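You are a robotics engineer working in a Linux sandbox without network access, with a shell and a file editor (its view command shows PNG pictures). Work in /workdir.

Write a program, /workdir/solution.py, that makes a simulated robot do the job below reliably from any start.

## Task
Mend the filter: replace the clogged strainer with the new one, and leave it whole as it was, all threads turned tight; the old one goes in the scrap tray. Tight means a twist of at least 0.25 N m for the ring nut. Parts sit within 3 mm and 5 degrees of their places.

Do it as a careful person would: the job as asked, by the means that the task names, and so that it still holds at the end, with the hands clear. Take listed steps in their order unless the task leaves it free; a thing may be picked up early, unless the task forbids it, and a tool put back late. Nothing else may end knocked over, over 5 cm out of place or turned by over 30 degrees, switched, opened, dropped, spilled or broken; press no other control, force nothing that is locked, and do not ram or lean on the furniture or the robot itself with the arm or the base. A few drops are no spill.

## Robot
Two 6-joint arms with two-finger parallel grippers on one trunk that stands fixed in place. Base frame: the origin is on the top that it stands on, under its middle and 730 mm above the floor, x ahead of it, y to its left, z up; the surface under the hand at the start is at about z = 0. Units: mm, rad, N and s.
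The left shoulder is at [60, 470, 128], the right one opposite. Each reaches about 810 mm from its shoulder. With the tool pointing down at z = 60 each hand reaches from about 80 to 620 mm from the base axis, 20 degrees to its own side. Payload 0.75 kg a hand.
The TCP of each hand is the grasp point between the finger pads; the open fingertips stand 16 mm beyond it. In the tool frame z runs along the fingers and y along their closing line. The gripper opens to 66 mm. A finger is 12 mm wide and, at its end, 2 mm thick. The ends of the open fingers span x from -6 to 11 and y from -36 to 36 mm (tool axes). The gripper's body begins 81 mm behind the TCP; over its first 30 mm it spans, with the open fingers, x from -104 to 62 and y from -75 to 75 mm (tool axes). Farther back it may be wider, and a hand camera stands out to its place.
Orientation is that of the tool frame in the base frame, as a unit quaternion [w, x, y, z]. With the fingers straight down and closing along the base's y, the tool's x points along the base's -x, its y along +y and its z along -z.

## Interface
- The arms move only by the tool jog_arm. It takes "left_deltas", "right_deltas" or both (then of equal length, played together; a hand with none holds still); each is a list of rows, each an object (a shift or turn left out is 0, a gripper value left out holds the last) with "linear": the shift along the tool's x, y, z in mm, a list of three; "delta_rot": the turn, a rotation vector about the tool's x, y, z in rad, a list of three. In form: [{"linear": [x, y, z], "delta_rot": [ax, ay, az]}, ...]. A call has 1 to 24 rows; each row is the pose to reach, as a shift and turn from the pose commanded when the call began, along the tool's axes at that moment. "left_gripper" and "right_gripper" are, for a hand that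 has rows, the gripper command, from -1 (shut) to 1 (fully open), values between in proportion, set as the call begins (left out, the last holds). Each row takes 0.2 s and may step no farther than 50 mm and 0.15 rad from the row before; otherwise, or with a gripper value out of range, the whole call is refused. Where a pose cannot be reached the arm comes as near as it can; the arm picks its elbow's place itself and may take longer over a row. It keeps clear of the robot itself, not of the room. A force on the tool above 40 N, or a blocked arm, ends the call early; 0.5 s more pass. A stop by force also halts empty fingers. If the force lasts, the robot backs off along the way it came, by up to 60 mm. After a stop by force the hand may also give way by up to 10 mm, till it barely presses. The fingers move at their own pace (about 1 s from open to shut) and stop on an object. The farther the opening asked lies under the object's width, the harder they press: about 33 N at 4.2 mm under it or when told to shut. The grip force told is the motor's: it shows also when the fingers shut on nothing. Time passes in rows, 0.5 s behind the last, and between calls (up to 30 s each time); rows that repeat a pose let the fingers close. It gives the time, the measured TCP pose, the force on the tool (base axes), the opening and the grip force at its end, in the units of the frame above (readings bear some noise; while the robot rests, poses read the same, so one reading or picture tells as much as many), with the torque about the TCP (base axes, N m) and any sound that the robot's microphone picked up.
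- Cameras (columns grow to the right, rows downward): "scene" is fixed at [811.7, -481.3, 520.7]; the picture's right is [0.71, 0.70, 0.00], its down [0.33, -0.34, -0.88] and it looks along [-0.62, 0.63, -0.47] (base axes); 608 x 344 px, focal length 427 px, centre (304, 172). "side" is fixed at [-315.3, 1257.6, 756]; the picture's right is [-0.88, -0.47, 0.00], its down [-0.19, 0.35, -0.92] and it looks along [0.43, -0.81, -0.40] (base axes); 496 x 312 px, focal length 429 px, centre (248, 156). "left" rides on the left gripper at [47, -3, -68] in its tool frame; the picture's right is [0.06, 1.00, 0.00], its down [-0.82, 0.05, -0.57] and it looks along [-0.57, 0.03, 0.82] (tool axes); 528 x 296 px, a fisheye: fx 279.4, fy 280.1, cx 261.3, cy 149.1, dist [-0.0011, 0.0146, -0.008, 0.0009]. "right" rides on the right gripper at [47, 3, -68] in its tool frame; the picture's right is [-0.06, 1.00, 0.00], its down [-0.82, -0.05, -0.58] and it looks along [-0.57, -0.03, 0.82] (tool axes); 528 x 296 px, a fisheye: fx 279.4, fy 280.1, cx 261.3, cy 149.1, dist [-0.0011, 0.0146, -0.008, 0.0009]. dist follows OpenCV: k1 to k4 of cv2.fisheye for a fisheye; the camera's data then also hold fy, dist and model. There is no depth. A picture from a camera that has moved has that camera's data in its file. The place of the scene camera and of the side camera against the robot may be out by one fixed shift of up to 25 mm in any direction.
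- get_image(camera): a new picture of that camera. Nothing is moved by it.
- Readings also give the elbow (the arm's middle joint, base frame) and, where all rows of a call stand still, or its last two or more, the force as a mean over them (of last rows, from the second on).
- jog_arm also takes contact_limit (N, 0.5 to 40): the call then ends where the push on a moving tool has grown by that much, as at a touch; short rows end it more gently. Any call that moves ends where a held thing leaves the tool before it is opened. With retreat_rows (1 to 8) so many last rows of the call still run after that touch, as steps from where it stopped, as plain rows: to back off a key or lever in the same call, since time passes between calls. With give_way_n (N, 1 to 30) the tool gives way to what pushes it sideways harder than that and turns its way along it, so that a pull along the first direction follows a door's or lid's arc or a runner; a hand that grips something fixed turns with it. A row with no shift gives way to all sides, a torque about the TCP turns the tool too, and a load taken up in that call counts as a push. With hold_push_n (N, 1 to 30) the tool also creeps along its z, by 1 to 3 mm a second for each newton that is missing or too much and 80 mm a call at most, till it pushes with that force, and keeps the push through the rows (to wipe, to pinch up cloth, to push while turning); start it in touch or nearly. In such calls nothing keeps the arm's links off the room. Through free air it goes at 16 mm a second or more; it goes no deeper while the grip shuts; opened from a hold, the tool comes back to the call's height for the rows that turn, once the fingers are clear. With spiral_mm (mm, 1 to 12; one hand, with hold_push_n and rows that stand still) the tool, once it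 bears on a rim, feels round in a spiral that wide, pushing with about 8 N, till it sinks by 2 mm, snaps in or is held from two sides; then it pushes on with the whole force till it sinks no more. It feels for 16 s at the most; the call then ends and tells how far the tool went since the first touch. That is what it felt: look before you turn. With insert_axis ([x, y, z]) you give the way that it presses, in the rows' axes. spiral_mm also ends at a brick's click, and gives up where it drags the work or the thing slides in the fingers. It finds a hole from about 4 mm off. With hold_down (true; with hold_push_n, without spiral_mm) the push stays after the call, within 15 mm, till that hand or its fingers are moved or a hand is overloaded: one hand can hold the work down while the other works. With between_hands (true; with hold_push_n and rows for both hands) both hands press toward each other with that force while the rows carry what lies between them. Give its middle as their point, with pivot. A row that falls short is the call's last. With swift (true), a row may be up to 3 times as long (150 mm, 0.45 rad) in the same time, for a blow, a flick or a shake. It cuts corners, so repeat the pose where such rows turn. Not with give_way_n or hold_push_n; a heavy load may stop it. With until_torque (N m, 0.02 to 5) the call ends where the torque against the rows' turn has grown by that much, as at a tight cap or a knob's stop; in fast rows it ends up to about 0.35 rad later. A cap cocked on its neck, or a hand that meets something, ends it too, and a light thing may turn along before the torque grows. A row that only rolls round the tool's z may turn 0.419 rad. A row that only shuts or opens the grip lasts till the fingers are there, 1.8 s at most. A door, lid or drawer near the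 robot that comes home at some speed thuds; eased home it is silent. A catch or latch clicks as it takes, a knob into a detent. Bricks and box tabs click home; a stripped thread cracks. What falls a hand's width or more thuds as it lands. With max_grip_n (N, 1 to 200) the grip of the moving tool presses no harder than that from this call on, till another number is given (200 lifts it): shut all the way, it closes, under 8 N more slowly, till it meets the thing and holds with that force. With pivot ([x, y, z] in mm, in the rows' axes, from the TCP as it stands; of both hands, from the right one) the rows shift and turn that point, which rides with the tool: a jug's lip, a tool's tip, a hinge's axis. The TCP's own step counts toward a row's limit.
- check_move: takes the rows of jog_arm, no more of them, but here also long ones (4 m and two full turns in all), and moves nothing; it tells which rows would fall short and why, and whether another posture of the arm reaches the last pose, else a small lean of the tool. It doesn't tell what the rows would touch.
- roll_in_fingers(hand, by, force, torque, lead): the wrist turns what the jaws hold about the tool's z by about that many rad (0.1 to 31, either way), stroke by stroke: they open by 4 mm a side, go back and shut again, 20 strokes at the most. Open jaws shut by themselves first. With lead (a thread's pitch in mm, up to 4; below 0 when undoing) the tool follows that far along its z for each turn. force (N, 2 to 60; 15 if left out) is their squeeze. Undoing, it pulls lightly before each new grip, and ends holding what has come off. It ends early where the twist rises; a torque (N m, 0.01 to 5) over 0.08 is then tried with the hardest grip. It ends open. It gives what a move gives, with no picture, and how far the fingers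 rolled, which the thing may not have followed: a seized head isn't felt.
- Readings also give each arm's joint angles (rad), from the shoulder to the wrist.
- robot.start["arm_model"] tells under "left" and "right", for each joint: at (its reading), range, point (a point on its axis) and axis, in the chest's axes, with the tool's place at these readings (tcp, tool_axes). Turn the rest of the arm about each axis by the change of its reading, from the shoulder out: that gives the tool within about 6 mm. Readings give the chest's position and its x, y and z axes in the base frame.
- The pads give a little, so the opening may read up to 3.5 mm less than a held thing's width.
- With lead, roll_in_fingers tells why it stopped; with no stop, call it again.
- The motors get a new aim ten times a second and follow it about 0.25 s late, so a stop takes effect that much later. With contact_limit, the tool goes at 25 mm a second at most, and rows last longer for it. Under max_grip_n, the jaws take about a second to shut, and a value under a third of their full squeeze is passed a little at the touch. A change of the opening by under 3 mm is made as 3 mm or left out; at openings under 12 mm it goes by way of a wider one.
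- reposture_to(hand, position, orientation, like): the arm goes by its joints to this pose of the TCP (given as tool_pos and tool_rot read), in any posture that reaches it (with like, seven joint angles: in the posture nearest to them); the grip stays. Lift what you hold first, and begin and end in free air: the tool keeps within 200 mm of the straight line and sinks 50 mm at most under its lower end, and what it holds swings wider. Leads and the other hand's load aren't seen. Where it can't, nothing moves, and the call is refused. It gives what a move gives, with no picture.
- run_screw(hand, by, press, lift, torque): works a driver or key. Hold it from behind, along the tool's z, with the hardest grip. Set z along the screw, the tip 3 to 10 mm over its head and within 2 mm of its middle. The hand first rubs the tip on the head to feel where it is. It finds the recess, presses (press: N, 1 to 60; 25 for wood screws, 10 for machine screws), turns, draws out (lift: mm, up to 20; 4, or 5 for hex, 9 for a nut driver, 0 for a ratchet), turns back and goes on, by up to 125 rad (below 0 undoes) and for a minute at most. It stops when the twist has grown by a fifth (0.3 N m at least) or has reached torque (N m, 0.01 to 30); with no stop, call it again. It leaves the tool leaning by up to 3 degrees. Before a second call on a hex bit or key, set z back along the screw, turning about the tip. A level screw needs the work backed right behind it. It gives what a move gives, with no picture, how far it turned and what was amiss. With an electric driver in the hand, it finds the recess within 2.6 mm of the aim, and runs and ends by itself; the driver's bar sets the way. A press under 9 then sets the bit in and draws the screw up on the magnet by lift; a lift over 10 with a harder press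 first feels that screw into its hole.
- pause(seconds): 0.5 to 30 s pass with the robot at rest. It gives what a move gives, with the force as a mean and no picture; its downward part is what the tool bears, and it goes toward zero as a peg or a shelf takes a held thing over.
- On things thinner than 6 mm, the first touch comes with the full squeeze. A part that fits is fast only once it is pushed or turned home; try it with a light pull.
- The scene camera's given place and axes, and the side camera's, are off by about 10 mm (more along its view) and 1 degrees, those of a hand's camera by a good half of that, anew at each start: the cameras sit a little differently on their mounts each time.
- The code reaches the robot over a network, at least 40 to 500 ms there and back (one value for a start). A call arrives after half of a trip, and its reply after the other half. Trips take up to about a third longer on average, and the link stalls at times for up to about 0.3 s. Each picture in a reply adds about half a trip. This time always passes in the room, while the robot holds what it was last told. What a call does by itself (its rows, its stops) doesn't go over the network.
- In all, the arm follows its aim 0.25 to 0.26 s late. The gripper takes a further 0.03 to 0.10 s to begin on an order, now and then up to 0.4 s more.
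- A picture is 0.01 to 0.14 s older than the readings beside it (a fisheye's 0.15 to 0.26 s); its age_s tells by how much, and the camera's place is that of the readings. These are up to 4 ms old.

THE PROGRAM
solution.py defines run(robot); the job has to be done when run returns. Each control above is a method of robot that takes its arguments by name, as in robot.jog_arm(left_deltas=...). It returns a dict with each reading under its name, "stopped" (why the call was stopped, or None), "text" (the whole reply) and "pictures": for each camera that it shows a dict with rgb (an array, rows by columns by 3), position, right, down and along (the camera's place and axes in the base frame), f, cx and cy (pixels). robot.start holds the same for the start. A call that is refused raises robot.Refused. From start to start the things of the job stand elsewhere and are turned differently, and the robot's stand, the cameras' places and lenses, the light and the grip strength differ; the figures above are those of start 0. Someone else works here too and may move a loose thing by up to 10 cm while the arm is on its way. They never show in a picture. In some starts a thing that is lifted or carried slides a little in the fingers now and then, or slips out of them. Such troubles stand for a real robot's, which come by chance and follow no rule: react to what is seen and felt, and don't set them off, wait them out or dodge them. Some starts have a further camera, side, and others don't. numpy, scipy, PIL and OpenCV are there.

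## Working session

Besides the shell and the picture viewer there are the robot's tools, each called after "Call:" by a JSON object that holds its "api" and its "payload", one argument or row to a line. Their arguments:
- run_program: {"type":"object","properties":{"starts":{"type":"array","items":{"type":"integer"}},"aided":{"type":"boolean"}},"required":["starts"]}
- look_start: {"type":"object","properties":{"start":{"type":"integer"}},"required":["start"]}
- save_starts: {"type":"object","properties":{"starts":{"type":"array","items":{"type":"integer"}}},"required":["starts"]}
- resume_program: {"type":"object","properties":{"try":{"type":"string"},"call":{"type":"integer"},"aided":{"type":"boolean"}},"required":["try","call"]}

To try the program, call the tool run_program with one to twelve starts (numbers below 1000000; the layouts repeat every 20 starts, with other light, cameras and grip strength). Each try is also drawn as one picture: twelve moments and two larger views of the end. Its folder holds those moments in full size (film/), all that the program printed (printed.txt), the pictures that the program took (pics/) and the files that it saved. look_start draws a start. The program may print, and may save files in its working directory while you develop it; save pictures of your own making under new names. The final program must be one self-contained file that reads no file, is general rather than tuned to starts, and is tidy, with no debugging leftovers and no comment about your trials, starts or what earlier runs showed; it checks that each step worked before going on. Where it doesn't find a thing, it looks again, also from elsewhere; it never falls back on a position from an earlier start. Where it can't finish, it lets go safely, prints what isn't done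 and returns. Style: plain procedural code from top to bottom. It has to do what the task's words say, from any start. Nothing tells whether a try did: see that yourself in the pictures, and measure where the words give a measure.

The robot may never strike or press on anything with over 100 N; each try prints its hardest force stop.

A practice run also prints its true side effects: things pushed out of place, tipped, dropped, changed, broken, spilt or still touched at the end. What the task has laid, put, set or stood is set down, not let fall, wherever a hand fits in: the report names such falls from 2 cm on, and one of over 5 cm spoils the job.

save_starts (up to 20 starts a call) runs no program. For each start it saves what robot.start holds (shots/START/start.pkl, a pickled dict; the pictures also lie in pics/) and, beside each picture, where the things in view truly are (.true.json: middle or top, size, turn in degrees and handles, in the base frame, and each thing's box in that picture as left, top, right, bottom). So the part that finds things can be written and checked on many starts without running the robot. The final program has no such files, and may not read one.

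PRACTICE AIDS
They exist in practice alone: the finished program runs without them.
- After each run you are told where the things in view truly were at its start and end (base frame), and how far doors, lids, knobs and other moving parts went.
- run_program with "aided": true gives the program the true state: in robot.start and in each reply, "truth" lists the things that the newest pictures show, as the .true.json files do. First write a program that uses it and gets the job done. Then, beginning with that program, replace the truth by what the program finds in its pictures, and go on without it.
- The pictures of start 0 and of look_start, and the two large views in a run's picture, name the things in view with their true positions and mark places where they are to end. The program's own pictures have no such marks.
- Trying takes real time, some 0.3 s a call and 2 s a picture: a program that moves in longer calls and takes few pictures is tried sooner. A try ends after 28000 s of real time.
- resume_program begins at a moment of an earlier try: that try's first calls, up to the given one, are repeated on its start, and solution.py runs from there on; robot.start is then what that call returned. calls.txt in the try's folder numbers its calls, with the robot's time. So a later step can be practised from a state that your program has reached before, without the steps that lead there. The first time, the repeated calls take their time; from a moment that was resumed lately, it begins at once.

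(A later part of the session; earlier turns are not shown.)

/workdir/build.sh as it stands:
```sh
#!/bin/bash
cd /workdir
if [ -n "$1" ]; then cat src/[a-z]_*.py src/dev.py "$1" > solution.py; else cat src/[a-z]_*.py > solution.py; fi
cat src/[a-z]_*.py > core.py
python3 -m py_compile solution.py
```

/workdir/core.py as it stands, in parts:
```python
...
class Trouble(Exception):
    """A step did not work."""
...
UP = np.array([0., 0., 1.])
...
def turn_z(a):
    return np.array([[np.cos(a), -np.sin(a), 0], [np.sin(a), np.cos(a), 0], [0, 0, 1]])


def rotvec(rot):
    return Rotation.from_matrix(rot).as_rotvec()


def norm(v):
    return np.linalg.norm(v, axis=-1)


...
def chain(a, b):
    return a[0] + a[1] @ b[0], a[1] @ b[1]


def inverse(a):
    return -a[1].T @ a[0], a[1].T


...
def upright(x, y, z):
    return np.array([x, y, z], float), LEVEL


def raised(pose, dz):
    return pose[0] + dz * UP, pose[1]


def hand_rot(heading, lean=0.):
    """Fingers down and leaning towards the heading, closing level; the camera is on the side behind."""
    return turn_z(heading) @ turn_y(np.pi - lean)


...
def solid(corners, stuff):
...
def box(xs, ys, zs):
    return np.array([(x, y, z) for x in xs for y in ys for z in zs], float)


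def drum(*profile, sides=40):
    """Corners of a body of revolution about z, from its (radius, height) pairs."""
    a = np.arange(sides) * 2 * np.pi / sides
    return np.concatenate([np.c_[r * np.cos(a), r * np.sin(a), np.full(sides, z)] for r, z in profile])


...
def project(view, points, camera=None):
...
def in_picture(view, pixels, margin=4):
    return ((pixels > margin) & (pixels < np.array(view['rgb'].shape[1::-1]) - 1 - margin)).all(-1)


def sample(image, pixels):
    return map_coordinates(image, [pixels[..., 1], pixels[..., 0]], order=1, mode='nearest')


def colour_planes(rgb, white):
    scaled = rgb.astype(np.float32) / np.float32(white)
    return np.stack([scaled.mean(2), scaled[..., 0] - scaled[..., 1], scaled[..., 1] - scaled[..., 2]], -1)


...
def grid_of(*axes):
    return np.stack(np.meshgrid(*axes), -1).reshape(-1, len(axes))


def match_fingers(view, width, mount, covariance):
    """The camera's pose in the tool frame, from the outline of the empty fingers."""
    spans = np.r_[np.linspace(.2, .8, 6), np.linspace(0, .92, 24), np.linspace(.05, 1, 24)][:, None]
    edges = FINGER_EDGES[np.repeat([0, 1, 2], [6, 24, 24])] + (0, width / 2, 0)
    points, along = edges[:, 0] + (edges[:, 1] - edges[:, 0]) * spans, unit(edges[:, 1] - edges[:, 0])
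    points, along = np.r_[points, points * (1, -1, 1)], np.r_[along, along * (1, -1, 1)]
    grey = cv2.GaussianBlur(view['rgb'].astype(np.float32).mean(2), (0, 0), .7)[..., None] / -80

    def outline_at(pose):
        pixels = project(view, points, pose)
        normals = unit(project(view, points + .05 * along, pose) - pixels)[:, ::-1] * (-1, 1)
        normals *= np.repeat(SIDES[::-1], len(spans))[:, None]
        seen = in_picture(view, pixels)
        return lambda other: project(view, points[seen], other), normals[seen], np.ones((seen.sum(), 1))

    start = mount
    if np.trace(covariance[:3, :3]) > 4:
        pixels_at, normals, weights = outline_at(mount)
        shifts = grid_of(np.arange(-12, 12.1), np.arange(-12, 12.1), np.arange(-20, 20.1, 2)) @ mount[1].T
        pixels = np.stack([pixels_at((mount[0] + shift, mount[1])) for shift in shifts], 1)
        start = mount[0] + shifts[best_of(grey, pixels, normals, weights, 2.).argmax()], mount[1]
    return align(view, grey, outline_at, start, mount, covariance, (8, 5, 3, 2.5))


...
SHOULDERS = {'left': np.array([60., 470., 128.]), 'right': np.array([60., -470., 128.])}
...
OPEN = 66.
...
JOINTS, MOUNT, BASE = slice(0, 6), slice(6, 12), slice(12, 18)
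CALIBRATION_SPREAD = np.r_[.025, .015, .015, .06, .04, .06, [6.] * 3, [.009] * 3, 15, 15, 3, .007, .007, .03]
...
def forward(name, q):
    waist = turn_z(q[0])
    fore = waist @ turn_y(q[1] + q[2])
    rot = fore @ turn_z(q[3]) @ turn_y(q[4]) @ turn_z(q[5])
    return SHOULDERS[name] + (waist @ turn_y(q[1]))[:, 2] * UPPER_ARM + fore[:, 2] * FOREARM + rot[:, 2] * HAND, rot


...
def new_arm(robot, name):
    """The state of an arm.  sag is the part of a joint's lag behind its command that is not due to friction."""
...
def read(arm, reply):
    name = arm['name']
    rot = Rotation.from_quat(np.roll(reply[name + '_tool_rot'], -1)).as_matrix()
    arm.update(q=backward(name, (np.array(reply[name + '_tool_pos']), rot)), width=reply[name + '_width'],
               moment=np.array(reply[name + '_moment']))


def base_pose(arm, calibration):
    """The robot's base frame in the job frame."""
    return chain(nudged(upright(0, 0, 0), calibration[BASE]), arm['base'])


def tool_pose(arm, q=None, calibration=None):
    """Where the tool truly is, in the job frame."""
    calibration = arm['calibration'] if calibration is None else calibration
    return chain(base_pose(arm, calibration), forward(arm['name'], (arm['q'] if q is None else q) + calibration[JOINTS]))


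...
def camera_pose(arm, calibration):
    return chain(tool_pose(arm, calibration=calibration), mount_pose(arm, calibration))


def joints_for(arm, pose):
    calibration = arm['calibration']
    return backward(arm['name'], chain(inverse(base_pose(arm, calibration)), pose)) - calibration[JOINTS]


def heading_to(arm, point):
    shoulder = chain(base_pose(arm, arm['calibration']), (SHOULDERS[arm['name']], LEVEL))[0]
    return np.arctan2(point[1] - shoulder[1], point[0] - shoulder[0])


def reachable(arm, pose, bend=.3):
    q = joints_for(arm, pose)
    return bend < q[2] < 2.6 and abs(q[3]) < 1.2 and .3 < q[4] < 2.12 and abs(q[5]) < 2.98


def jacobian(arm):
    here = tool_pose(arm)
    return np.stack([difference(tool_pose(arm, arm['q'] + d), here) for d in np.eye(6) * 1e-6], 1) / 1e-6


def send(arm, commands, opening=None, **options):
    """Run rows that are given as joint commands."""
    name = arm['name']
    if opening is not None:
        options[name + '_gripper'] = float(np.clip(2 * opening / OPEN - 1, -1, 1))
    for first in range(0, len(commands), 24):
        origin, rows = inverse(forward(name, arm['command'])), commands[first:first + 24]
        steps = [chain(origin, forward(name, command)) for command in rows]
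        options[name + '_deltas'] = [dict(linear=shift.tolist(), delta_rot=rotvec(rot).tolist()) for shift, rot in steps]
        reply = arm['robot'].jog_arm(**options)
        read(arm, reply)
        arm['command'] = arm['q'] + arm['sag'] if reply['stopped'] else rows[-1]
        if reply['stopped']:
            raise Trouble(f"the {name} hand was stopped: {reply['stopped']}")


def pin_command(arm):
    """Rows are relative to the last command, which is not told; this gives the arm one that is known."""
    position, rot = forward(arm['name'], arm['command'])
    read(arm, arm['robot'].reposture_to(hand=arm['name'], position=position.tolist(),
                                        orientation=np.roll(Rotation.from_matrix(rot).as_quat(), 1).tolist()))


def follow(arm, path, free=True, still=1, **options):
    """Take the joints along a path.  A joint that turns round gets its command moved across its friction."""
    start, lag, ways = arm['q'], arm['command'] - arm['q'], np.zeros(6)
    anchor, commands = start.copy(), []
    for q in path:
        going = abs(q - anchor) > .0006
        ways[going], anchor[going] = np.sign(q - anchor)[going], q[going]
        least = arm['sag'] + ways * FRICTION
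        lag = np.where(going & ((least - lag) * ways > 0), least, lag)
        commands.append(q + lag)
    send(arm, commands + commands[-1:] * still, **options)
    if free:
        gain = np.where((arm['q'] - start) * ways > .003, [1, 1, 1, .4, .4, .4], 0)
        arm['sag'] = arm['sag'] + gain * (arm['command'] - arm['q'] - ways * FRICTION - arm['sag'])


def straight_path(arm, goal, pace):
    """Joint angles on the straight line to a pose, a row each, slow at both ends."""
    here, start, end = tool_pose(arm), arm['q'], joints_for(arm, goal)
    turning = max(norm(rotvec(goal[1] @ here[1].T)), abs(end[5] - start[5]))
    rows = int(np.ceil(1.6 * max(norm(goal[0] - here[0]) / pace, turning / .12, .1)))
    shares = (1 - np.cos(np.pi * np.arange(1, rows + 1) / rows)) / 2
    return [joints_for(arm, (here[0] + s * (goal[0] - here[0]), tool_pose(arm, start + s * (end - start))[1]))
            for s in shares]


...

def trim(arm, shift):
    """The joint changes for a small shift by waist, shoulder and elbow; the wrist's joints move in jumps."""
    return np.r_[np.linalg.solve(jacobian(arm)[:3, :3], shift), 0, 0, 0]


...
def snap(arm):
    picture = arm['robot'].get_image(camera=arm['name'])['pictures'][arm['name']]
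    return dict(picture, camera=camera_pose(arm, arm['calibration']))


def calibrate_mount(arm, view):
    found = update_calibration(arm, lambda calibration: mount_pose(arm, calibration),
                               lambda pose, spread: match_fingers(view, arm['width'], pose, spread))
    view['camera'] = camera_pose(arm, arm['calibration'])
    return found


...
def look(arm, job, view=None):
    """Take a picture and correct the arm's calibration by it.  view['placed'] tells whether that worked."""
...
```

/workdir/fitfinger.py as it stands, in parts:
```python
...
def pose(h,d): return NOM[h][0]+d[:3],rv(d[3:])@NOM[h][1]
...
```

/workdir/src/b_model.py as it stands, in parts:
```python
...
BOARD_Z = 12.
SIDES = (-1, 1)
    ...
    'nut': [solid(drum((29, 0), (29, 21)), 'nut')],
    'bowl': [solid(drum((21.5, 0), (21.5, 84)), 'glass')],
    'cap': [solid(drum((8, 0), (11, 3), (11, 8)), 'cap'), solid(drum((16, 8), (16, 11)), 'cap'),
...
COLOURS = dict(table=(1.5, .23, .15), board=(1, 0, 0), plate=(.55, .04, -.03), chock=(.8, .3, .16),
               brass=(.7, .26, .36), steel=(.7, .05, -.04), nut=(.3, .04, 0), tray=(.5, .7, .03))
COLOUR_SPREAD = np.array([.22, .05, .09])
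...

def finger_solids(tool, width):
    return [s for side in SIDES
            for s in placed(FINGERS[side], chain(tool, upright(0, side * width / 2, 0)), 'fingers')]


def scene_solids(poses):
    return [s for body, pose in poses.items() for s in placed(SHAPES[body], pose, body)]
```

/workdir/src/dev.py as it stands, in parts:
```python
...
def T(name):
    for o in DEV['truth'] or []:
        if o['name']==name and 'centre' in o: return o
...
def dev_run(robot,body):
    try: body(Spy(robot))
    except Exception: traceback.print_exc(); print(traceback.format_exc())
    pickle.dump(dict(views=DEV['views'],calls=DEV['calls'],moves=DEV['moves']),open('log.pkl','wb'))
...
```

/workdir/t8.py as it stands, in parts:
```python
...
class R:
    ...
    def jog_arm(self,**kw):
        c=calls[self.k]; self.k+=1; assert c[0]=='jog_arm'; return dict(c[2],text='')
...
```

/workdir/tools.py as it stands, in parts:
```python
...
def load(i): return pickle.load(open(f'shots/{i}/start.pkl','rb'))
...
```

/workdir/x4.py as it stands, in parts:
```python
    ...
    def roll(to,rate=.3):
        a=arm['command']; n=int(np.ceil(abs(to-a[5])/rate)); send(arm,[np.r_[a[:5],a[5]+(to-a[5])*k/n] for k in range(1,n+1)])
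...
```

View /workdir/v/a.png

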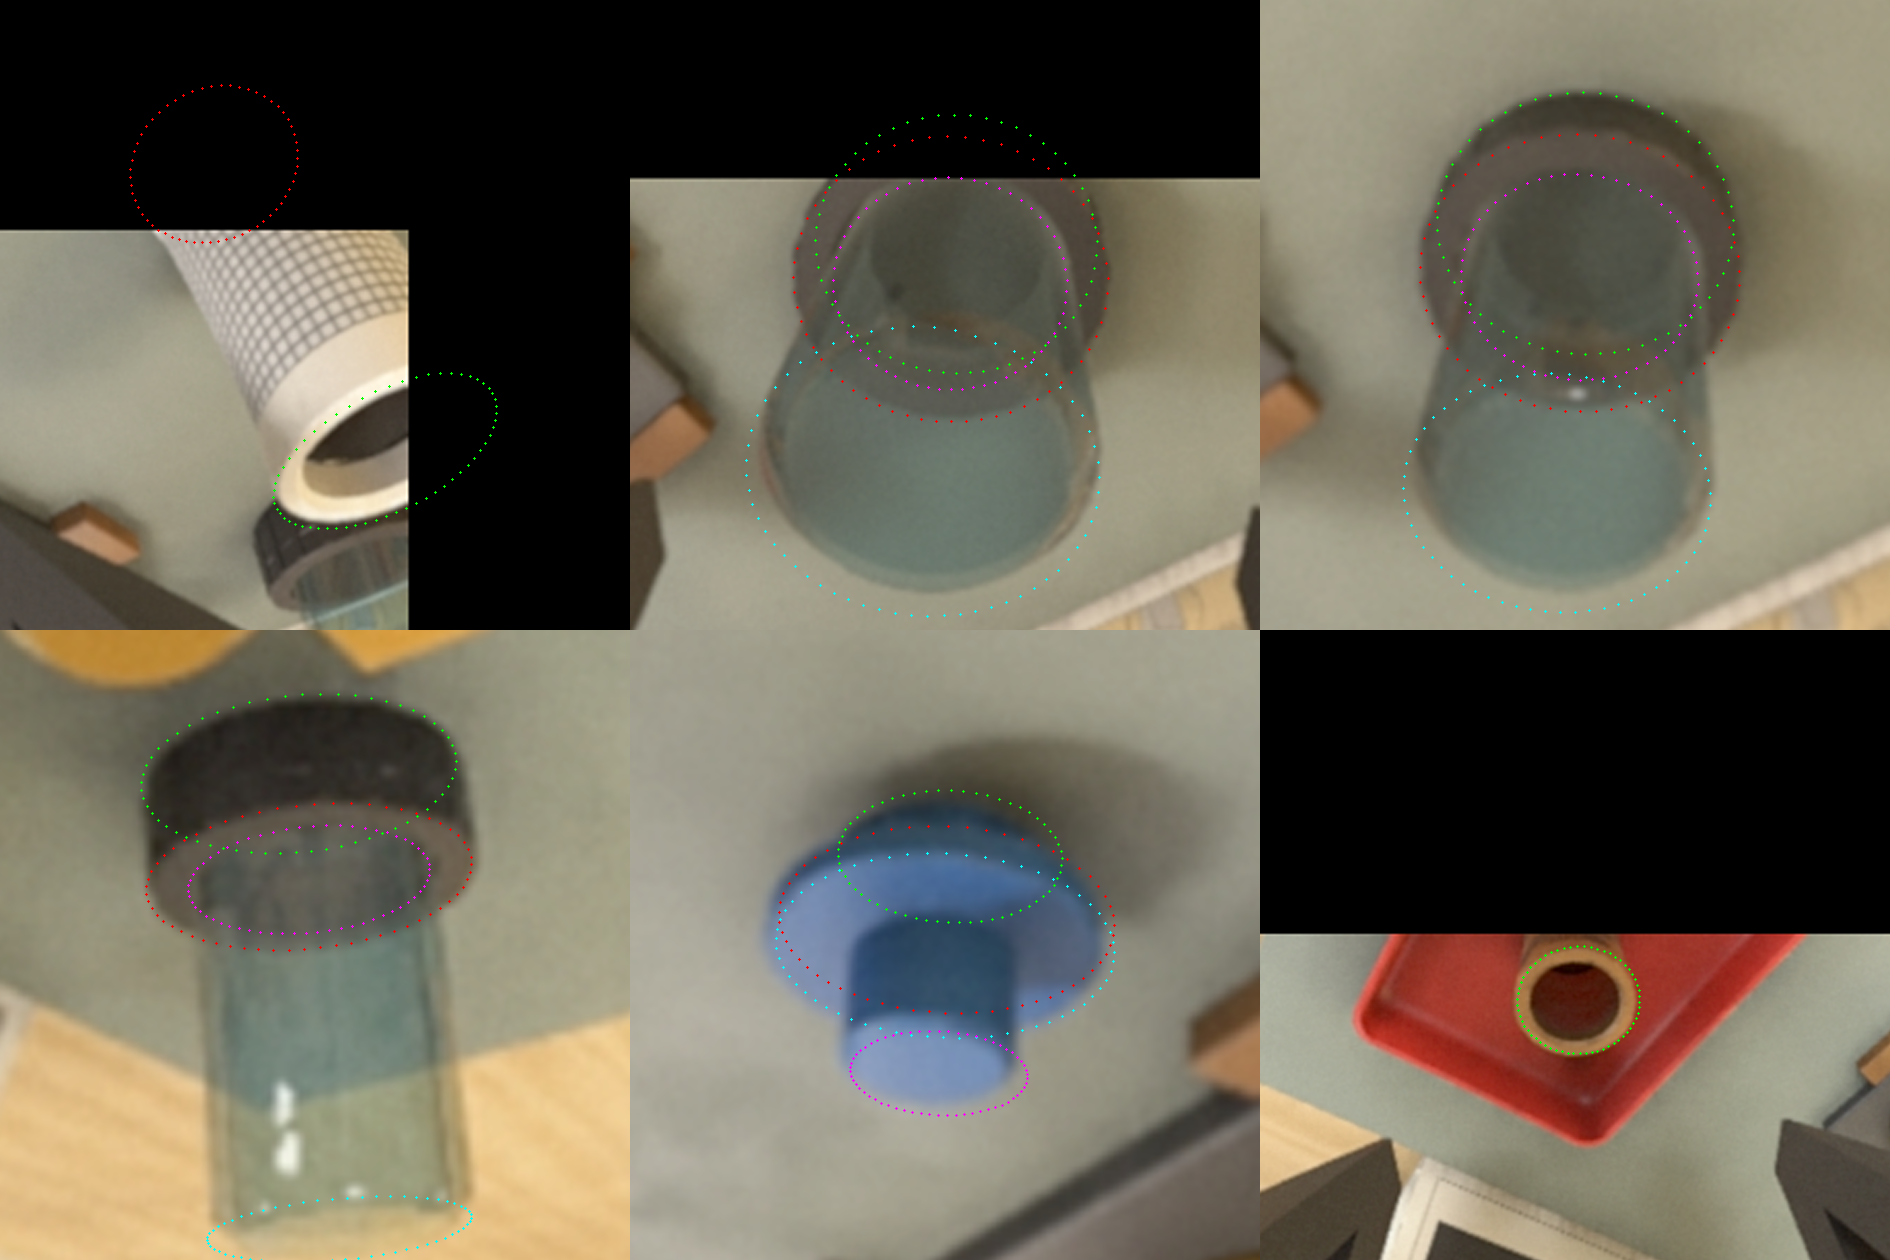

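```bash
cd /workdir && python3 - <<'EOF'
s=open('src/b_model.py').read()
s=s.replace("""    'bowl': [solid(drum((21.5, 0), (21.5, 84)), 'glass')],""","""    'bowl': [solid(drum((21.5, 0), (21.5, 80), (18, 84)), 'glass')],""")
s=s.replace("""nut=(.3, .04, 0), tray=(.5, .7, .03))""","""nut=(.3, .04, 0), tray=(.5, .7, .03),
               seal=(.35, .03, -.02), cap=(.7, -.2, -.4), dirt=(.5, .3, .2), mesh=(1.35, .08, 0))""")
s=s.replace("""

def finger_solids""","""
# The whole filter's colours at some points; strainer and cap are seen through the bowl.
LANDMARKS = ([((0, 0, z), (.6, -.08, -.22)) for z in (131, 136, 141)] + [((0, 0, z), (.42, .14, .11)) for z in (98, 108)]
             + [((x * 16, y * 16, 70), COLOURS['nut']) for x in SIDES for y in SIDES]
             + [((x * 6, y * 58, 38), COLOURS['brass']) for x in SIDES for y in SIDES]
             + [((x * 36, y * d, 19), COLOURS['plate']) for x in SIDES for y in SIDES for d in (25, 70)]
             + [((x * a, y * b, BOARD_Z), COLOURS['board']) for x in SIDES for y in SIDES
                for a, b in ((65, 20), (70, 70), (35, 100))])


def finger_solids""")
s+='''

def hand_points(width):
    """Points all over the fingers, the camera and the underside of the gripper's body, in the tool frame."""
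    finger = np.concatenate([np.linspace(a, b, 8) for a, b in (
        ((10, 0, 16), (20, 2, -40)), ((10, 3, 16), (24, 30, -40)), ((-2, 0, 16), (-32, 7, -65)),
        ((-2, 3, 16), (-32, 34, -65)))]) + (0, width / 2, 0)
    return np.r_[finger, finger * (1, -1, 1), box((35, 55, 75), (-25, -8, 8, 25), (-55,)),
                 box(np.linspace(-104, 62, 12), np.linspace(-75, 75, 11), (-81,)),
                 box((-104, 62), np.linspace(-75, 75, 11), (-115,))]


def gap(points, solids):
    """About the least distance from the points to the solids."""
    return min((points @ s['planes'][:, :3].T + s['planes'][:, 3]).max(1).min() for s in solids)
'''
open('src/b_model.py','w').write(s)

s=open('src/c_vision.py').read()
s=s.replace('''def match_fingers(''','''def guess_job(view):
    """The job frame, roughly, in the frame of the view's camera pose, and the board's colour."""
    pixels = project(view, box(np.arange(220, 440, 10), np.arange(-200, 200, 10), (BOARD_Z,)))
    pixels = pixels[in_picture(view, pixels)].astype(int)
    colours = view['rgb'][pixels[:, 1], pixels[:, 0]]
    white = np.median(colours[colours.mean(1) > np.percentile(colours.mean(1), 30)], 0)
    planes = cv2.GaussianBlur(colour_planes(view['rgb'], white), (0, 0), 1.5)
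    points, colours = (np.array(column, float) for column in zip(*LANDMARKS))
    places, trials = grid_of(np.arange(100, 560, 4.), np.arange(-300, 300, 4.), [0]), []
    for yaw in np.arange(-.6, .61, .1):
        pixels = project(view, places[:, None] + points @ turn_z(yaw).T)
        seen = np.stack([sample(planes[..., c], pixels) for c in range(3)], -1)
        scores = (np.exp(-norm((seen - colours) / COLOUR_SPREAD) ** 2 / 4) * in_picture(view, pixels)).mean(1)
        trials.append((scores.max(), (places[scores.argmax()], turn_z(yaw))))
    return max(trials, key=lambda t: t[0])[1], white


def match_fingers(''')
open('src/c_vision.py','w').write(s)

s=open('src/d_arm.py').read()
a=s.index('def reachable('); b=s.index('def jacobian')
s=s[:a]+'''def within_limits(q, bend):
    return bend < q[2] < 2.6 and abs(q[3]) < 1.2 and .3 < q[4] < 2.12 and abs(q[5]) < 2.98


def reachable(arm, pose, bend=.3):
    return within_limits(joints_for(arm, pose), bend)


'''+s[b:]
a=s.index('def send('); b=s.index('def follow')
s=s[:a]+'''def pin_command(arm):
    """Rows are relative to the last command, which is not told; this gives the arm one that is known."""
    position, rot = forward(arm['name'], arm['command'])
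    read(arm, arm['robot'].reposture_to(hand=arm['name'], position=position.tolist(),
                                        orientation=np.roll(Rotation.from_matrix(rot).as_quat(), 1).tolist()))


def send(arm, commands, opening=None, **options):
    """Run rows that are given as joint commands.  Returns why they were stopped, if they were."""
    name = arm['name']
    if opening is not None:
        options[name + '_gripper'] = float(np.clip(2 * opening / OPEN - 1, -1, 1))
    for first in range(0, len(commands), 24):
        origin, rows = inverse(forward(name, arm['command'])), commands[first:first + 24]
        steps = [chain(origin, forward(name, command)) for command in rows]
        options[name + '_deltas'] = [dict(linear=shift.tolist(), delta_rot=rotvec(rot).tolist()) for shift, rot in steps]
        reply = arm['robot'].jog_arm(**options)
        read(arm, reply)
        if reply['stopped']:
            arm['command'] = arm['q'] + arm['sag']
            pin_command(arm)
            return reply['stopped']
        arm['command'] = rows[-1]
    return None


'''+s[b:]
s=s.replace('''    send(arm, commands + commands[-1:] * still, **options)
''','''    stopped = send(arm, commands + commands[-1:] * still, **options)
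    if stopped:
        raise Trouble(f"the {arm['name']} hand was stopped: {stopped}")
''')
a=s.index('def straight_path('); b=s.index('def trim')
s=s[:a]+'''def straight_path(arm, start, goal, pace=25.):
    """Joint angles from the given ones on the straight line to a pose, a row each, slow at both ends."""
    here, end = tool_pose(arm, start), joints_for(arm, goal)
    turning = max(norm(rotvec(goal[1] @ here[1].T)), abs(end[5] - start[5]))
    rows = int(np.ceil(1.6 * max(norm(goal[0] - here[0]) / pace, turning / .12, .1)))
    shares = (1 - np.cos(np.pi * np.arange(1, rows + 1) / rows)) / 2
    return [joints_for(arm, (here[0] + s * (goal[0] - here[0]), tool_pose(arm, start + s * (end - start))[1]))
            for s in shares]


def move(arm, goal, **options):
    if not reachable(arm, goal, .2):
        raise Trouble(f"the {arm['name']} hand cannot reach {goal[0].round()}")
    follow(arm, straight_path(arm, arm['q'], goal), still=2, **options)


def clearance(arm, poses, solids, width=OPEN):
    """The least gap between the solids and the hand, with what it holds, at these poses."""
    points = np.concatenate([hand_points(width)] + [s['corners'][::3] for s in scene_solids(arm['held'])])
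    return gap(np.concatenate([points @ rot.T + position for position, rot in poses]), solids)


def travel(arm, job, goal, **options):
    """Go to a pose, straight or over whatever is in the way."""
    here, solids = tool_pose(arm), scene_solids(job)
    width = max(arm['width'], options.get('opening', 0))
    least = min(18., clearance(arm, [here, goal], solids, width) - 1)
    for height in range(0, 320, 20):
        stops = [raised(pose, height - pose[0][2]) for pose in (here, goal) if height > pose[0][2] + 5] + [goal]
        path = [arm['q']]
        for stop in stops:
            path += straight_path(arm, path[-1], stop)
            path.append(path[-1])
        if (all(within_limits(q, .15) for q in path[3:])
                and clearance(arm, [tool_pose(arm, q) for q in path], solids, width) > least):
            return follow(arm, path[1:], **options)
    raise Trouble(f"the {arm['name']} hand has no clear way to {goal[0].round()}")


'''+s[b:]
open('src/d_arm.py','w').write(s)
EOF
cat > src/e_job.py <<'EOF'
# ---------------------------------------------------------------- finding the things

EYE, SIGHT = np.array([47., 0, -68]), np.array([-.375, 0, .927])  # the camera's clear line of sight, tool frame


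def gaze_pose(arm, point, distance, lean=.26, swing=0.):
    rot = hand_rot(heading_to(arm, point) + swing, lean)
    return point - rot @ (EYE + distance * SIGHT), rot


def rest_pose(arm):
    point = chain(base_pose(arm, arm['calibration']), upright(*SHOULDERS[arm['name']] * (4, .8, 2)))[0]
    return point, hand_rot(heading_to(arm, point))


def find_filter(arm, job):
    """Place the robot's base in the job frame, from one arm's first picture of the filter."""
    for aim in ((330, 0, 50), (280, 80, 50), (350, -90, 50), (400, 80, 50)):
        arm['base'] = upright(0, 0, 0)
        move(arm, gaze_pose(arm, np.array(aim, float), 370), opening=OPEN)
        view = snap(arm)
        calibrate_mount(arm, view)
        frame, arm['white'] = guess_job(view)
        arm['base'] = inverse(frame)
        arm['covariance'][BASE, BASE] = np.diag(CALIBRATION_SPREAD[BASE] * (4, 4, 1, 1, 1, 3)) ** 2
        view['camera'] = camera_pose(arm, arm['calibration'])
        if look(arm, job, view)['placed']:
            return view
    raise Trouble('the filter was not found')


EOF
cat > x8.py <<'EOF'
def body(robot):
    F=np.array(T('ring nut')['centre'])*[1,1,0]; N=np.array(T('strainer')['centre'])-F-[0,0,28]
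    arms={n:new_arm(robot,n) for n in('left','right')}
    job=dict(board=upright(0,0,0),head=upright(0,0,0),leaflet=upright(0,0,0),nut=upright(0,0,57),bowl=upright(0,0,67))
    for a in arms.values(): pin_command(a)
    L,R=arms['left'],arms['right']
    move(R,rest_pose(R))
    find_filter(L,job); print('F',F,inverse(L['base'])[0],inverse(base_pose(L,L['calibration']))[0])
    R['base']=base_pose(L,L['calibration'])
    job['tray']=upright(40,-215,12); job['new']=upright(*N)
    travel(L,job,gaze_pose(L,np.array([0,0,50.]),240,.26,.4),opening=36); v=snap(L); print(calibrate_mount(L,v)); look(L,job,v)
    travel(L,job,gaze_pose(L,np.array([0,160,30.]),330,.15),opening=66); look(L,job)
    travel(L,job,gaze_pose(L,N+40*UP,190)); look(L,job)
    p=N+55*UP; rot=hand_rot(heading_to(L,p),.3)
    if clearance(L,[(p+45*UP,rot)],scene_solids(job))>15: travel(L,job,(p+45*UP,rot)); look(L,job)
    travel(L,job,rest_pose(L))
    travel(R,job,gaze_pose(R,np.array([0,0,50.]),330)); v=snap(R); print(calibrate_mount(R,v)); look(R,job,v)
    travel(R,job,gaze_pose(R,np.array([0,-160,30.]),330,.15),opening=36); v=snap(R); print(calibrate_mount(R,v)); look(R,job,v)
def run(robot): dev_run(robot,body)
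EOF
./build.sh x8.py; python3 - <<'EOF'
from core import *
import tools
for i in (0,11,14):
    s=tools.load(i)
    class R: start=s
    for n in('left','right'):
        a=new_arm(R,n); print(n,a['q'].round(2),joints_for(a,rest_pose(a)).round(2),rest_pose(a)[0],joints_for(a,gaze_pose(a,np.array([330,0,50.]),370)).round(2),gaze_pose(a,np.array([330,0,50.]),370)[0].round())
EOF
```

```text
left [-0.89  0.41  0.98  0.    1.77 -0.89] [-0.48 -0.31  1.76 -0.    1.69 -0.  ] [240. 376. 256.] [-1.05  0.12  1.27 -0.    1.49  0.  ] [251. 138. 292.]
right [0.92 0.62 0.66 0.   1.88 0.92] [ 0.48 -0.31  1.76  0.    1.69  0.  ] [ 240. -376.  256.] [ 1.05  0.12  1.27  0.    1.49 -0.  ] [ 251. -138.  292.]
left [-0.    0.13  1.34  0.    1.68 -0.  ] [-0.48 -0.31  1.76 -0.    1.69 -0.  ] [240. 376. 256.] [-1.05  0.12  1.27 -0.    1.49  0.  ] [251. 138. 292.]
right [ 0.65  0.09  1.37 -0.    1.7   0.65] [ 0.48 -0.31  1.76  0.    1.69  0.  ] [ 240. -376.  256.] [ 1.05  0.12  1.27  0.    1.49 -0.  ] [ 251. -138.  292.]
left [-0.87  0.32  0.95  0.    1.89 -0.87] [-0.48 -0.31  1.76 -0.    1.69 -0.  ] [240. 376. 256.] [-1.05  0.12  1.27 -0.    1.49  0.  ] [251. 138. 292.]
right [1.07 0.65 0.61 0.   1.9  1.07] [ 0.48 -0.31  1.76  0.    1.69  0.  ] [ 240. -376.  256.] [ 1.05  0.12  1.27  0.    1.49 -0.  ] [ 251. -138.  292.]
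```

Call:
{"api": "run_program", "payload": {
  "starts": [21,23,31,34,38,44],
  "aided": true
}}

```text
start 21: the program ran to its end; ended at 39 s after 17 calls; force stops 0; side effects: none; picture: runs/012_start21/film.png
truly, at the start (base frame, mm): strainer middle [368.0, -5.0, 40.0], turned -143.0 degrees; swirl cap middle [275.0, -30.0, 132.0], turned -90.0 degrees; filter bowl middle [275.0, -30.0, 109.0], turned -90.0 degrees; ring nut middle [275.0, -30.0, 67.0], turned -90.0 degrees; clogged strainer middle [275.0, -30.0, 101.0], turned -90.0 degrees; scrap tray top [315.0, -245.0, 16.0], turned -90.0 degrees; scrap tray middle [315.0, -245.0, 26.0], turned -90.0 degrees; filter head middle [275.0, -30.0, 49.0], turned -90.0 degrees; water filter job board middle [255.0, -30.0, 10.0], turned -90.0 degrees; leaflet middle [537.0, -30.0, 133.0], turned -90.0 degrees
truly, at the end (base frame, mm): strainer middle [368.0, -5.0, 40.0], turned -143.0 degrees; swirl cap middle [275.0, -30.0, 132.0], turned -90.0 degrees; filter bowl middle [275.0, -30.0, 109.0], turned -90.0 degrees; ring nut middle [275.0, -30.0, 67.0], turned -90.0 degrees; clogged strainer middle [275.0, -30.0, 101.0], turned -90.0 degrees; scrap tray top [315.0, -245.0, 16.0], turned -90.0 degrees; scrap tray middle [315.0, -245.0, 26.0], turned -90.0 degrees; filter head middle [275.0, -30.0, 49.0], turned -90.0 degrees; water filter job board middle [255.0, -30.0, 10.0], turned -90.0 degrees; leaflet middle [537.0, -30.0, 133.0], turned -90.0 degrees
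look 0 #5 l True at [-24.9 167.1 288.1] corr [3.5 9.8 4.4] [-1.2  0.4  2.0]
F [275.0 -30.0   0.0] [280.0 -20.0   0.0] [272.1 -31.8  -0.5]
True
look 1 #7 l True at [-62.8  55.9 187.6] corr [-3.4 -0.8 -0.2] [-0.2 -0.3 -0.1]
look 2 #9 l True at [-60.0 253.0 255.3] corr [ 1.0  0.3 -1.4] [-0.1  0.0 -0.1]
look 3 #11 l True at [ 64.4  69.2 146.0] corr [ 0.2  0.4 -0.0] [-0.0 -0.0  0.0]
True
look 4 #15 r True at [ -64.7 -114.2  259.2] corr [-5.9  9.9  0.8] [ 0.6 -4.6 -4.6]
True
look 5 #17 r True at [ -66.8 -242.1  256.6] corr [ 6.3 -0.3  0.2] [-0.1 -0.2  0.0]

start 23: the program ran to its end; ended at 45 s after 19 calls; force stops 0; side effects: none; picture: runs/012_start23/film.png
truly, at the start (base frame, mm): strainer middle [299.0, 14.0, 40.0], turned -103.0 degrees; swirl cap middle [375.0, 70.0, 132.0], turned -90.0 degrees; filter bowl middle [375.0, 70.0, 109.0], turned -90.0 degrees; ring nut middle [375.0, 70.0, 67.0], turned -90.0 degrees; clogged strainer middle [375.0, 70.0, 101.0], turned -90.0 degrees; scrap tray top [415.0, -145.0, 16.0], turned -90.0 degrees; filter head middle [375.0, 70.0, 49.0], turned -90.0 degrees; water filter job board middle [355.0, 70.0, 10.0], turned -90.0 degrees; scrap tray middle [415.0, -145.0, 26.0], turned -90.0 degrees; leaflet middle [637.0, 70.0, 133.0], turned -90.0 degrees
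truly, at the end (base frame, mm): strainer middle [299.0, 14.0, 40.0], turned -103.0 degrees; swirl cap middle [375.0, 70.0, 132.0], turned -90.0 degrees; filter bowl middle [375.0, 70.0, 109.0], turned -90.0 degrees; ring nut middle [375.0, 70.0, 67.0], turned -90.0 degrees; clogged strainer middle [375.0, 70.0, 101.0], turned -90.0 degrees; scrap tray top [415.0, -145.0, 16.0], turned -90.0 degrees; scrap tray middle [415.0, -145.0, 26.0], turned -90.0 degrees; filter head middle [375.0, 70.0, 49.0], turned -90.0 degrees; water filter job board middle [355.0, 70.0, 10.0], turned -90.0 degrees; leaflet middle [637.0, 70.0, 133.0], turned -90.0 degrees
look 0 #5 l True at [-123.0   64.1  281.9] corr [-14.9  -1.7  -1.6] [ 1.5 -2.7 -0.0]
F [375.0  70.0   0.0] [360.0  72.0   0.0] [383.0  76.8   0.4]
True
look 1 #7 l True at [-74.5  36.4 190.6] corr [ 1.0  0.3 -0.2] [-0.1 -0.1  0.0]
look 2 #9 l True at [-86.6 226.1 253.5] corr [3.2 0.5 0.7] [-0.1 -0.1 -0.1]
look 3 #11 l True at [-98.2 -11.1 148.6] corr [ 0.0 -0.2 -0.4] [ 0.0 -0.0  0.0]
look 4 #13 l True at [-74.9 -56.5 111.5] corr [ 0.3 -0.0 -0.0] [0.0 0.1 0.0]
True
look 5 #17 r True at [ -63.4 -105.8  259.8] corr [ 1.8 13.5  4.7] [ 3.1 -0.1 -2.7]
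True
look 6 #19 r True at [ -71.1 -244.6  253.6] corr [ 1.2 -0.2 -1.0] [ 0.0 -0.0  0.1]

start 31: the program ran to its end; ended at 23 s after 9 calls; force stops 0; side effects: none; picture: runs/012_start31/film.png
truly, at the start (base frame, mm): strainer middle [465.0, -91.0, 40.0], turned -34.0 degrees; swirl cap middle [375.0, -80.0, 132.0], turned -90.0 degrees; filter bowl middle [375.0, -80.0, 109.0], turned -90.0 degrees; ring nut middle [375.0, -80.0, 67.0], turned -90.0 degrees; clogged strainer middle [375.0, -80.0, 101.0], turned -90.0 degrees; scrap tray top [415.0, -295.0, 16.0], turned -90.0 degrees; filter head middle [375.0, -80.0, 49.0], turned -90.0 degrees; water filter job board middle [355.0, -80.0, 10.0], turned -90.0 degrees; scrap tray middle [415.0, -295.0, 26.0], turned -90.0 degrees; leaflet middle [637.0, -80.0, 133.0], turned -90.0 degrees
truly, at the end (base frame, mm): strainer middle [465.0, -91.0, 40.0], turned -34.0 degrees; swirl cap middle [375.0, -80.0, 132.0], turned -90.0 degrees; filter bowl middle [375.0, -80.0, 109.0], turned -90.0 degrees; ring nut middle [375.0, -80.0, 67.0], turned -90.0 degrees; clogged strainer middle [375.0, -80.0, 101.0], turned -90.0 degrees; scrap tray top [415.0, -295.0, 16.0], turned -90.0 degrees; scrap tray middle [415.0, -295.0, 26.0], turned -90.0 degrees; filter head middle [375.0, -80.0, 49.0], turned -90.0 degrees; water filter job board middle [355.0, -80.0, 10.0], turned -90.0 degrees; leaflet middle [637.0, -80.0, 133.0], turned -90.0 degrees
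look 0 #5 l True at [-124.1  219.9  283.1] corr [-3.1  2.4 -1.0] [-0.3 -0.8 -1.3]
F [375.0 -80.0   0.0] [372.0 -80.0   0.0] [379.8 -82.4   0.4]
True
look 1 #7 l True at [-62.1  48.4 190.1] corr [ 2.3 -0.7  2.1] [ 0.2 -0.1  0.2]
look 2 #9 l True at [-69.9 247.7 251.3] corr [0.6 0.0 0.2] [ 0.0  0.0 -0.0]
Traceback (most recent call last):
  File "solution.py", line 713, in dev_run
    try: body(Spy(robot))
         ~~~~^^^^^^^^^^^^
  File "solution.py", line 729, in body
    travel(L,job,gaze_pose(L,N+40*UP,190)); look(L,job)
    ~~~~~~^^^^^^^^^^^^^^^^^^^^^^^^^^^^^^^^
  File "solution.py", line 562, in travel
    raise Trouble(f"the {arm['name']} hand has no clear way to {goal[0].round()}")
<run_path>.Trouble: the left hand has no clear way to [ 60.0  31.0 150.0]
Traceback (most recent call last):
  File "solution.py", line 713, in dev_run
    try: body(Spy(robot))
         ~~~~^^^^^^^^^^^^
  File "solution.py", line 729, in body
    travel(L,job,gaze_pose(L,N+40*UP,190)); look(L,job)
    ~~~~~~^^^^^^^^^^^^^^^^^^^^^^^^^^^^^^^^
  File "solution.py", line 562, in travel
    raise Trouble(f"the {arm['name']} hand has no clear way to {goal[0].round()}")
<run_path>.Trouble: the left hand has no clear way to [ 60.0  31.0 150.0]

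start 34: the program ran to its end; ended at 43 s after 16 calls; force stops 0; side effects: none; picture: runs/012_start34/film.png
truly, at the start (base frame, mm): strainer middle [457.0, 68.0, 40.0], turned -71.0 degrees; swirl cap middle [375.0, 70.0, 132.0], turned -90.0 degrees; filter bowl middle [375.0, 70.0, 109.0], turned -90.0 degrees; ring nut middle [375.0, 70.0, 67.0], turned -90.0 degrees; clogged strainer middle [375.0, 70.0, 101.0], turned -90.0 degrees; scrap tray top [415.0, -145.0, 16.0], turned -90.0 degrees; filter head middle [375.0, 70.0, 49.0], turned -90.0 degrees; scrap tray middle [415.0, -145.0, 26.0], turned -90.0 degrees; water filter job board middle [355.0, 70.0, 10.0], turned -90.0 degrees; leaflet middle [637.0, 70.0, 133.0], turned -90.0 degrees
truly, at the end (base frame, mm): strainer middle [457.0, 68.0, 40.0], turned -71.0 degrees; swirl cap middle [375.0, 70.0, 132.0], turned -90.0 degrees; filter bowl middle [375.0, 70.0, 109.0], turned -90.0 degrees; ring nut middle [375.0, 70.0, 67.0], turned -90.0 degrees; clogged strainer middle [375.0, 70.0, 101.0], turned -90.0 degrees; scrap tray top [415.0, -145.0, 16.0], turned -90.0 degrees; scrap tray middle [415.0, -145.0, 26.0], turned -90.0 degrees; filter head middle [375.0, 70.0, 49.0], turned -90.0 degrees; water filter job board middle [355.0, 70.0, 10.0], turned -90.0 degrees; leaflet middle [637.0, 70.0, 133.0], turned -90.0 degrees
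look 0 #5 l True at [-127.7   61.3  285.6] corr [-10.0   9.6   2.1] [-0.3 -1.5 -1.5]
F [375.0  70.0   0.0] [368.0  84.0   0.0] [382.4  75.6  -0.0]
True
look 1 #7 l True at [-69.1  44.0 189.4] corr [ 1.0  2.8 -1.2] [-0.0  0.0 -0.1]
look 2 #9 l True at [-87.6 225.7 253.2] corr [ 0.3 -0.1 -0.6] [-0.1  0.1 -0.1]
look 3 #11 l True at [ 47.9  40.7 150.0] corr [0.5 0.3 0.1] [-0.1 -0.1  0.0]
True
look 4 #14 r True at [ -55.5 -110.6  255.7] corr [15.6  4.0 -0.2] [-3.7 -4.3  2.0]
True
look 5 #16 r True at [ -70.4 -241.1  251.6] corr [ 4.1 -0.8 -1.9] [-0.1 -0.1  0.2]

start 38: the program ran to its end; ended at 43 s after 19 calls; force stops 0; side effects: none; picture: runs/012_start38/film.png
truly, at the start (base frame, mm): strainer middle [363.0, 287.0, 40.0], turned -174.0 degrees; swirl cap middle [375.0, 70.0, 132.0], turned -90.0 degrees; filter bowl middle [375.0, 70.0, 109.0], turned -90.0 degrees; ring nut middle [375.0, 70.0, 67.0], turned -90.0 degrees; clogged strainer middle [375.0, 70.0, 101.0], turned -90.0 degrees; scrap tray top [415.0, -145.0, 16.0], turned -90.0 degrees; filter head middle [375.0, 70.0, 49.0], turned -90.0 degrees; scrap tray middle [415.0, -145.0, 26.0], turned -90.0 degrees; water filter job board middle [355.0, 70.0, 10.0], turned -90.0 degrees; leaflet middle [637.0, 70.0, 133.0], turned -90.0 degrees
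truly, at the end (base frame, mm): strainer middle [363.0, 287.0, 40.0], turned -174.0 degrees; swirl cap middle [375.0, 70.0, 132.0], turned -90.0 degrees; filter bowl middle [375.0, 70.0, 109.0], turned -90.0 degrees; ring nut middle [375.0, 70.0, 67.0], turned -90.0 degrees; clogged strainer middle [375.0, 70.0, 101.0], turned -90.0 degrees; scrap tray top [415.0, -145.0, 16.0], turned -90.0 degrees; scrap tray middle [415.0, -145.0, 26.0], turned -90.0 degrees; filter head middle [375.0, 70.0, 49.0], turned -90.0 degrees; water filter job board middle [355.0, 70.0, 10.0], turned -90.0 degrees; leaflet middle [637.0, 70.0, 133.0], turned -90.0 degrees
look 0 #5 l True at [-113.4   75.1  283.2] corr [-19.1 -27.7  -1.6] [ 4.9 -2.7  2.0]
F [375.0  70.0   0.0] [356.0  44.0   0.0] [378.0  85.0  -0.9]
True
look 1 #7 l True at [-69.2  45.2 187.1] corr [1.7 1.2 0.3] [ 0.3 -0.0  0.2]
look 2 #9 l True at [-87.4 230.7 252.5] corr [-1.2  1.2 -2.3] [-0.1  0.0 -0.1]
look 3 #11 l True at [-57.3 246.6 149.5] corr [-0.9  1.0  0.2] [ 0.1 -0.3  0.0]
look 4 #13 l True at [-14.0 217.6 110.7] corr [-0.7  0.9 -0.3] [ 0.0 -0.1 -0.0]
True
look 5 #17 r True at [ -61.3 -112.9  252.9] corr [11.2  2.4 -0.0] [-0.6  2.5  3.2]
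True
look 6 #19 r True at [ -66.6 -242.6  253.0] corr [ 6.2 -0.7 -1.2] [ 0.0 -0.1  0.2]

start 44: the program ran to its end; ended at 40 s after 18 calls; force stops 0; side effects: none; picture: runs/012_start44/film.png
truly, at the start (base frame, mm): strainer middle [230.0, 219.0, 40.0], turned -7.0 degrees; swirl cap middle [275.0, 20.0, 132.0], turned -90.0 degrees; filter bowl middle [275.0, 20.0, 109.0], turned -90.0 degrees; ring nut middle [275.0, 20.0, 67.0], turned -90.0 degrees; clogged strainer middle [275.0, 20.0, 101.0], turned -90.0 degrees; scrap tray top [315.0, -195.0, 16.0], turned -90.0 degrees; scrap tray middle [315.0, -195.0, 26.0], turned -90.0 degrees; filter head middle [275.0, 20.0, 49.0], turned -90.0 degrees; water filter job board middle [255.0, 20.0, 10.0], turned -90.0 degrees; leaflet middle [537.0, 20.0, 133.0], turned -90.0 degrees
truly, at the end (base frame, mm): strainer middle [230.0, 219.0, 40.0], turned -7.0 degrees; swirl cap middle [275.0, 20.0, 132.0], turned -90.0 degrees; filter bowl middle [275.0, 20.0, 109.0], turned -90.0 degrees; ring nut middle [275.0, 20.0, 67.0], turned -90.0 degrees; clogged strainer middle [275.0, 20.0, 101.0], turned -90.0 degrees; scrap tray top [315.0, -195.0, 16.0], turned -90.0 degrees; scrap tray middle [315.0, -195.0, 26.0], turned -90.0 degrees; filter head middle [275.0, 20.0, 49.0], turned -90.0 degrees; water filter job board middle [255.0, 20.0, 10.0], turned -90.0 degrees; leaflet middle [537.0, 20.0, 133.0], turned -90.0 degrees
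look 0 #5 l True at [-25.7 123.8 288.4] corr [14.8 14.1  4.2] [-2.5  4.3  1.7]
F [275.0  20.0   0.0] [292.0  28.0   0.0] [263.1   7.9  -0.7]
True
look 1 #7 l True at [-59.4  53.7 190.0] corr [ 0.3 -1.7  0.2] [ 0.2 -0.2  0.0]
look 2 #9 l True at [-64.2 250.8 252.7] corr [ 1.4  0.5 -2.8] [-0.1  0.1 -0.2]
look 3 #11 l True at [-73.3 242.4 149.5] corr [-0.8  0.1 -0.3] [ 0.1  0.0 -0.1]
look 4 #13 l True at [-45.5 200.5 109.4] corr [0.0 0.1 0.1] [ 0.0  0.0 -0.0]
True
look 5 #16 r True at [ -64.7 -136.2  255.7] corr [-12.4 -11.4  -0.3] [-0.6 -1.8  0.8]
True
look 6 #18 r True at [ -60.1 -252.1  255.4] corr [ 0.4 -0.1  0.1] [-0.0 -0.0  0.0]
```

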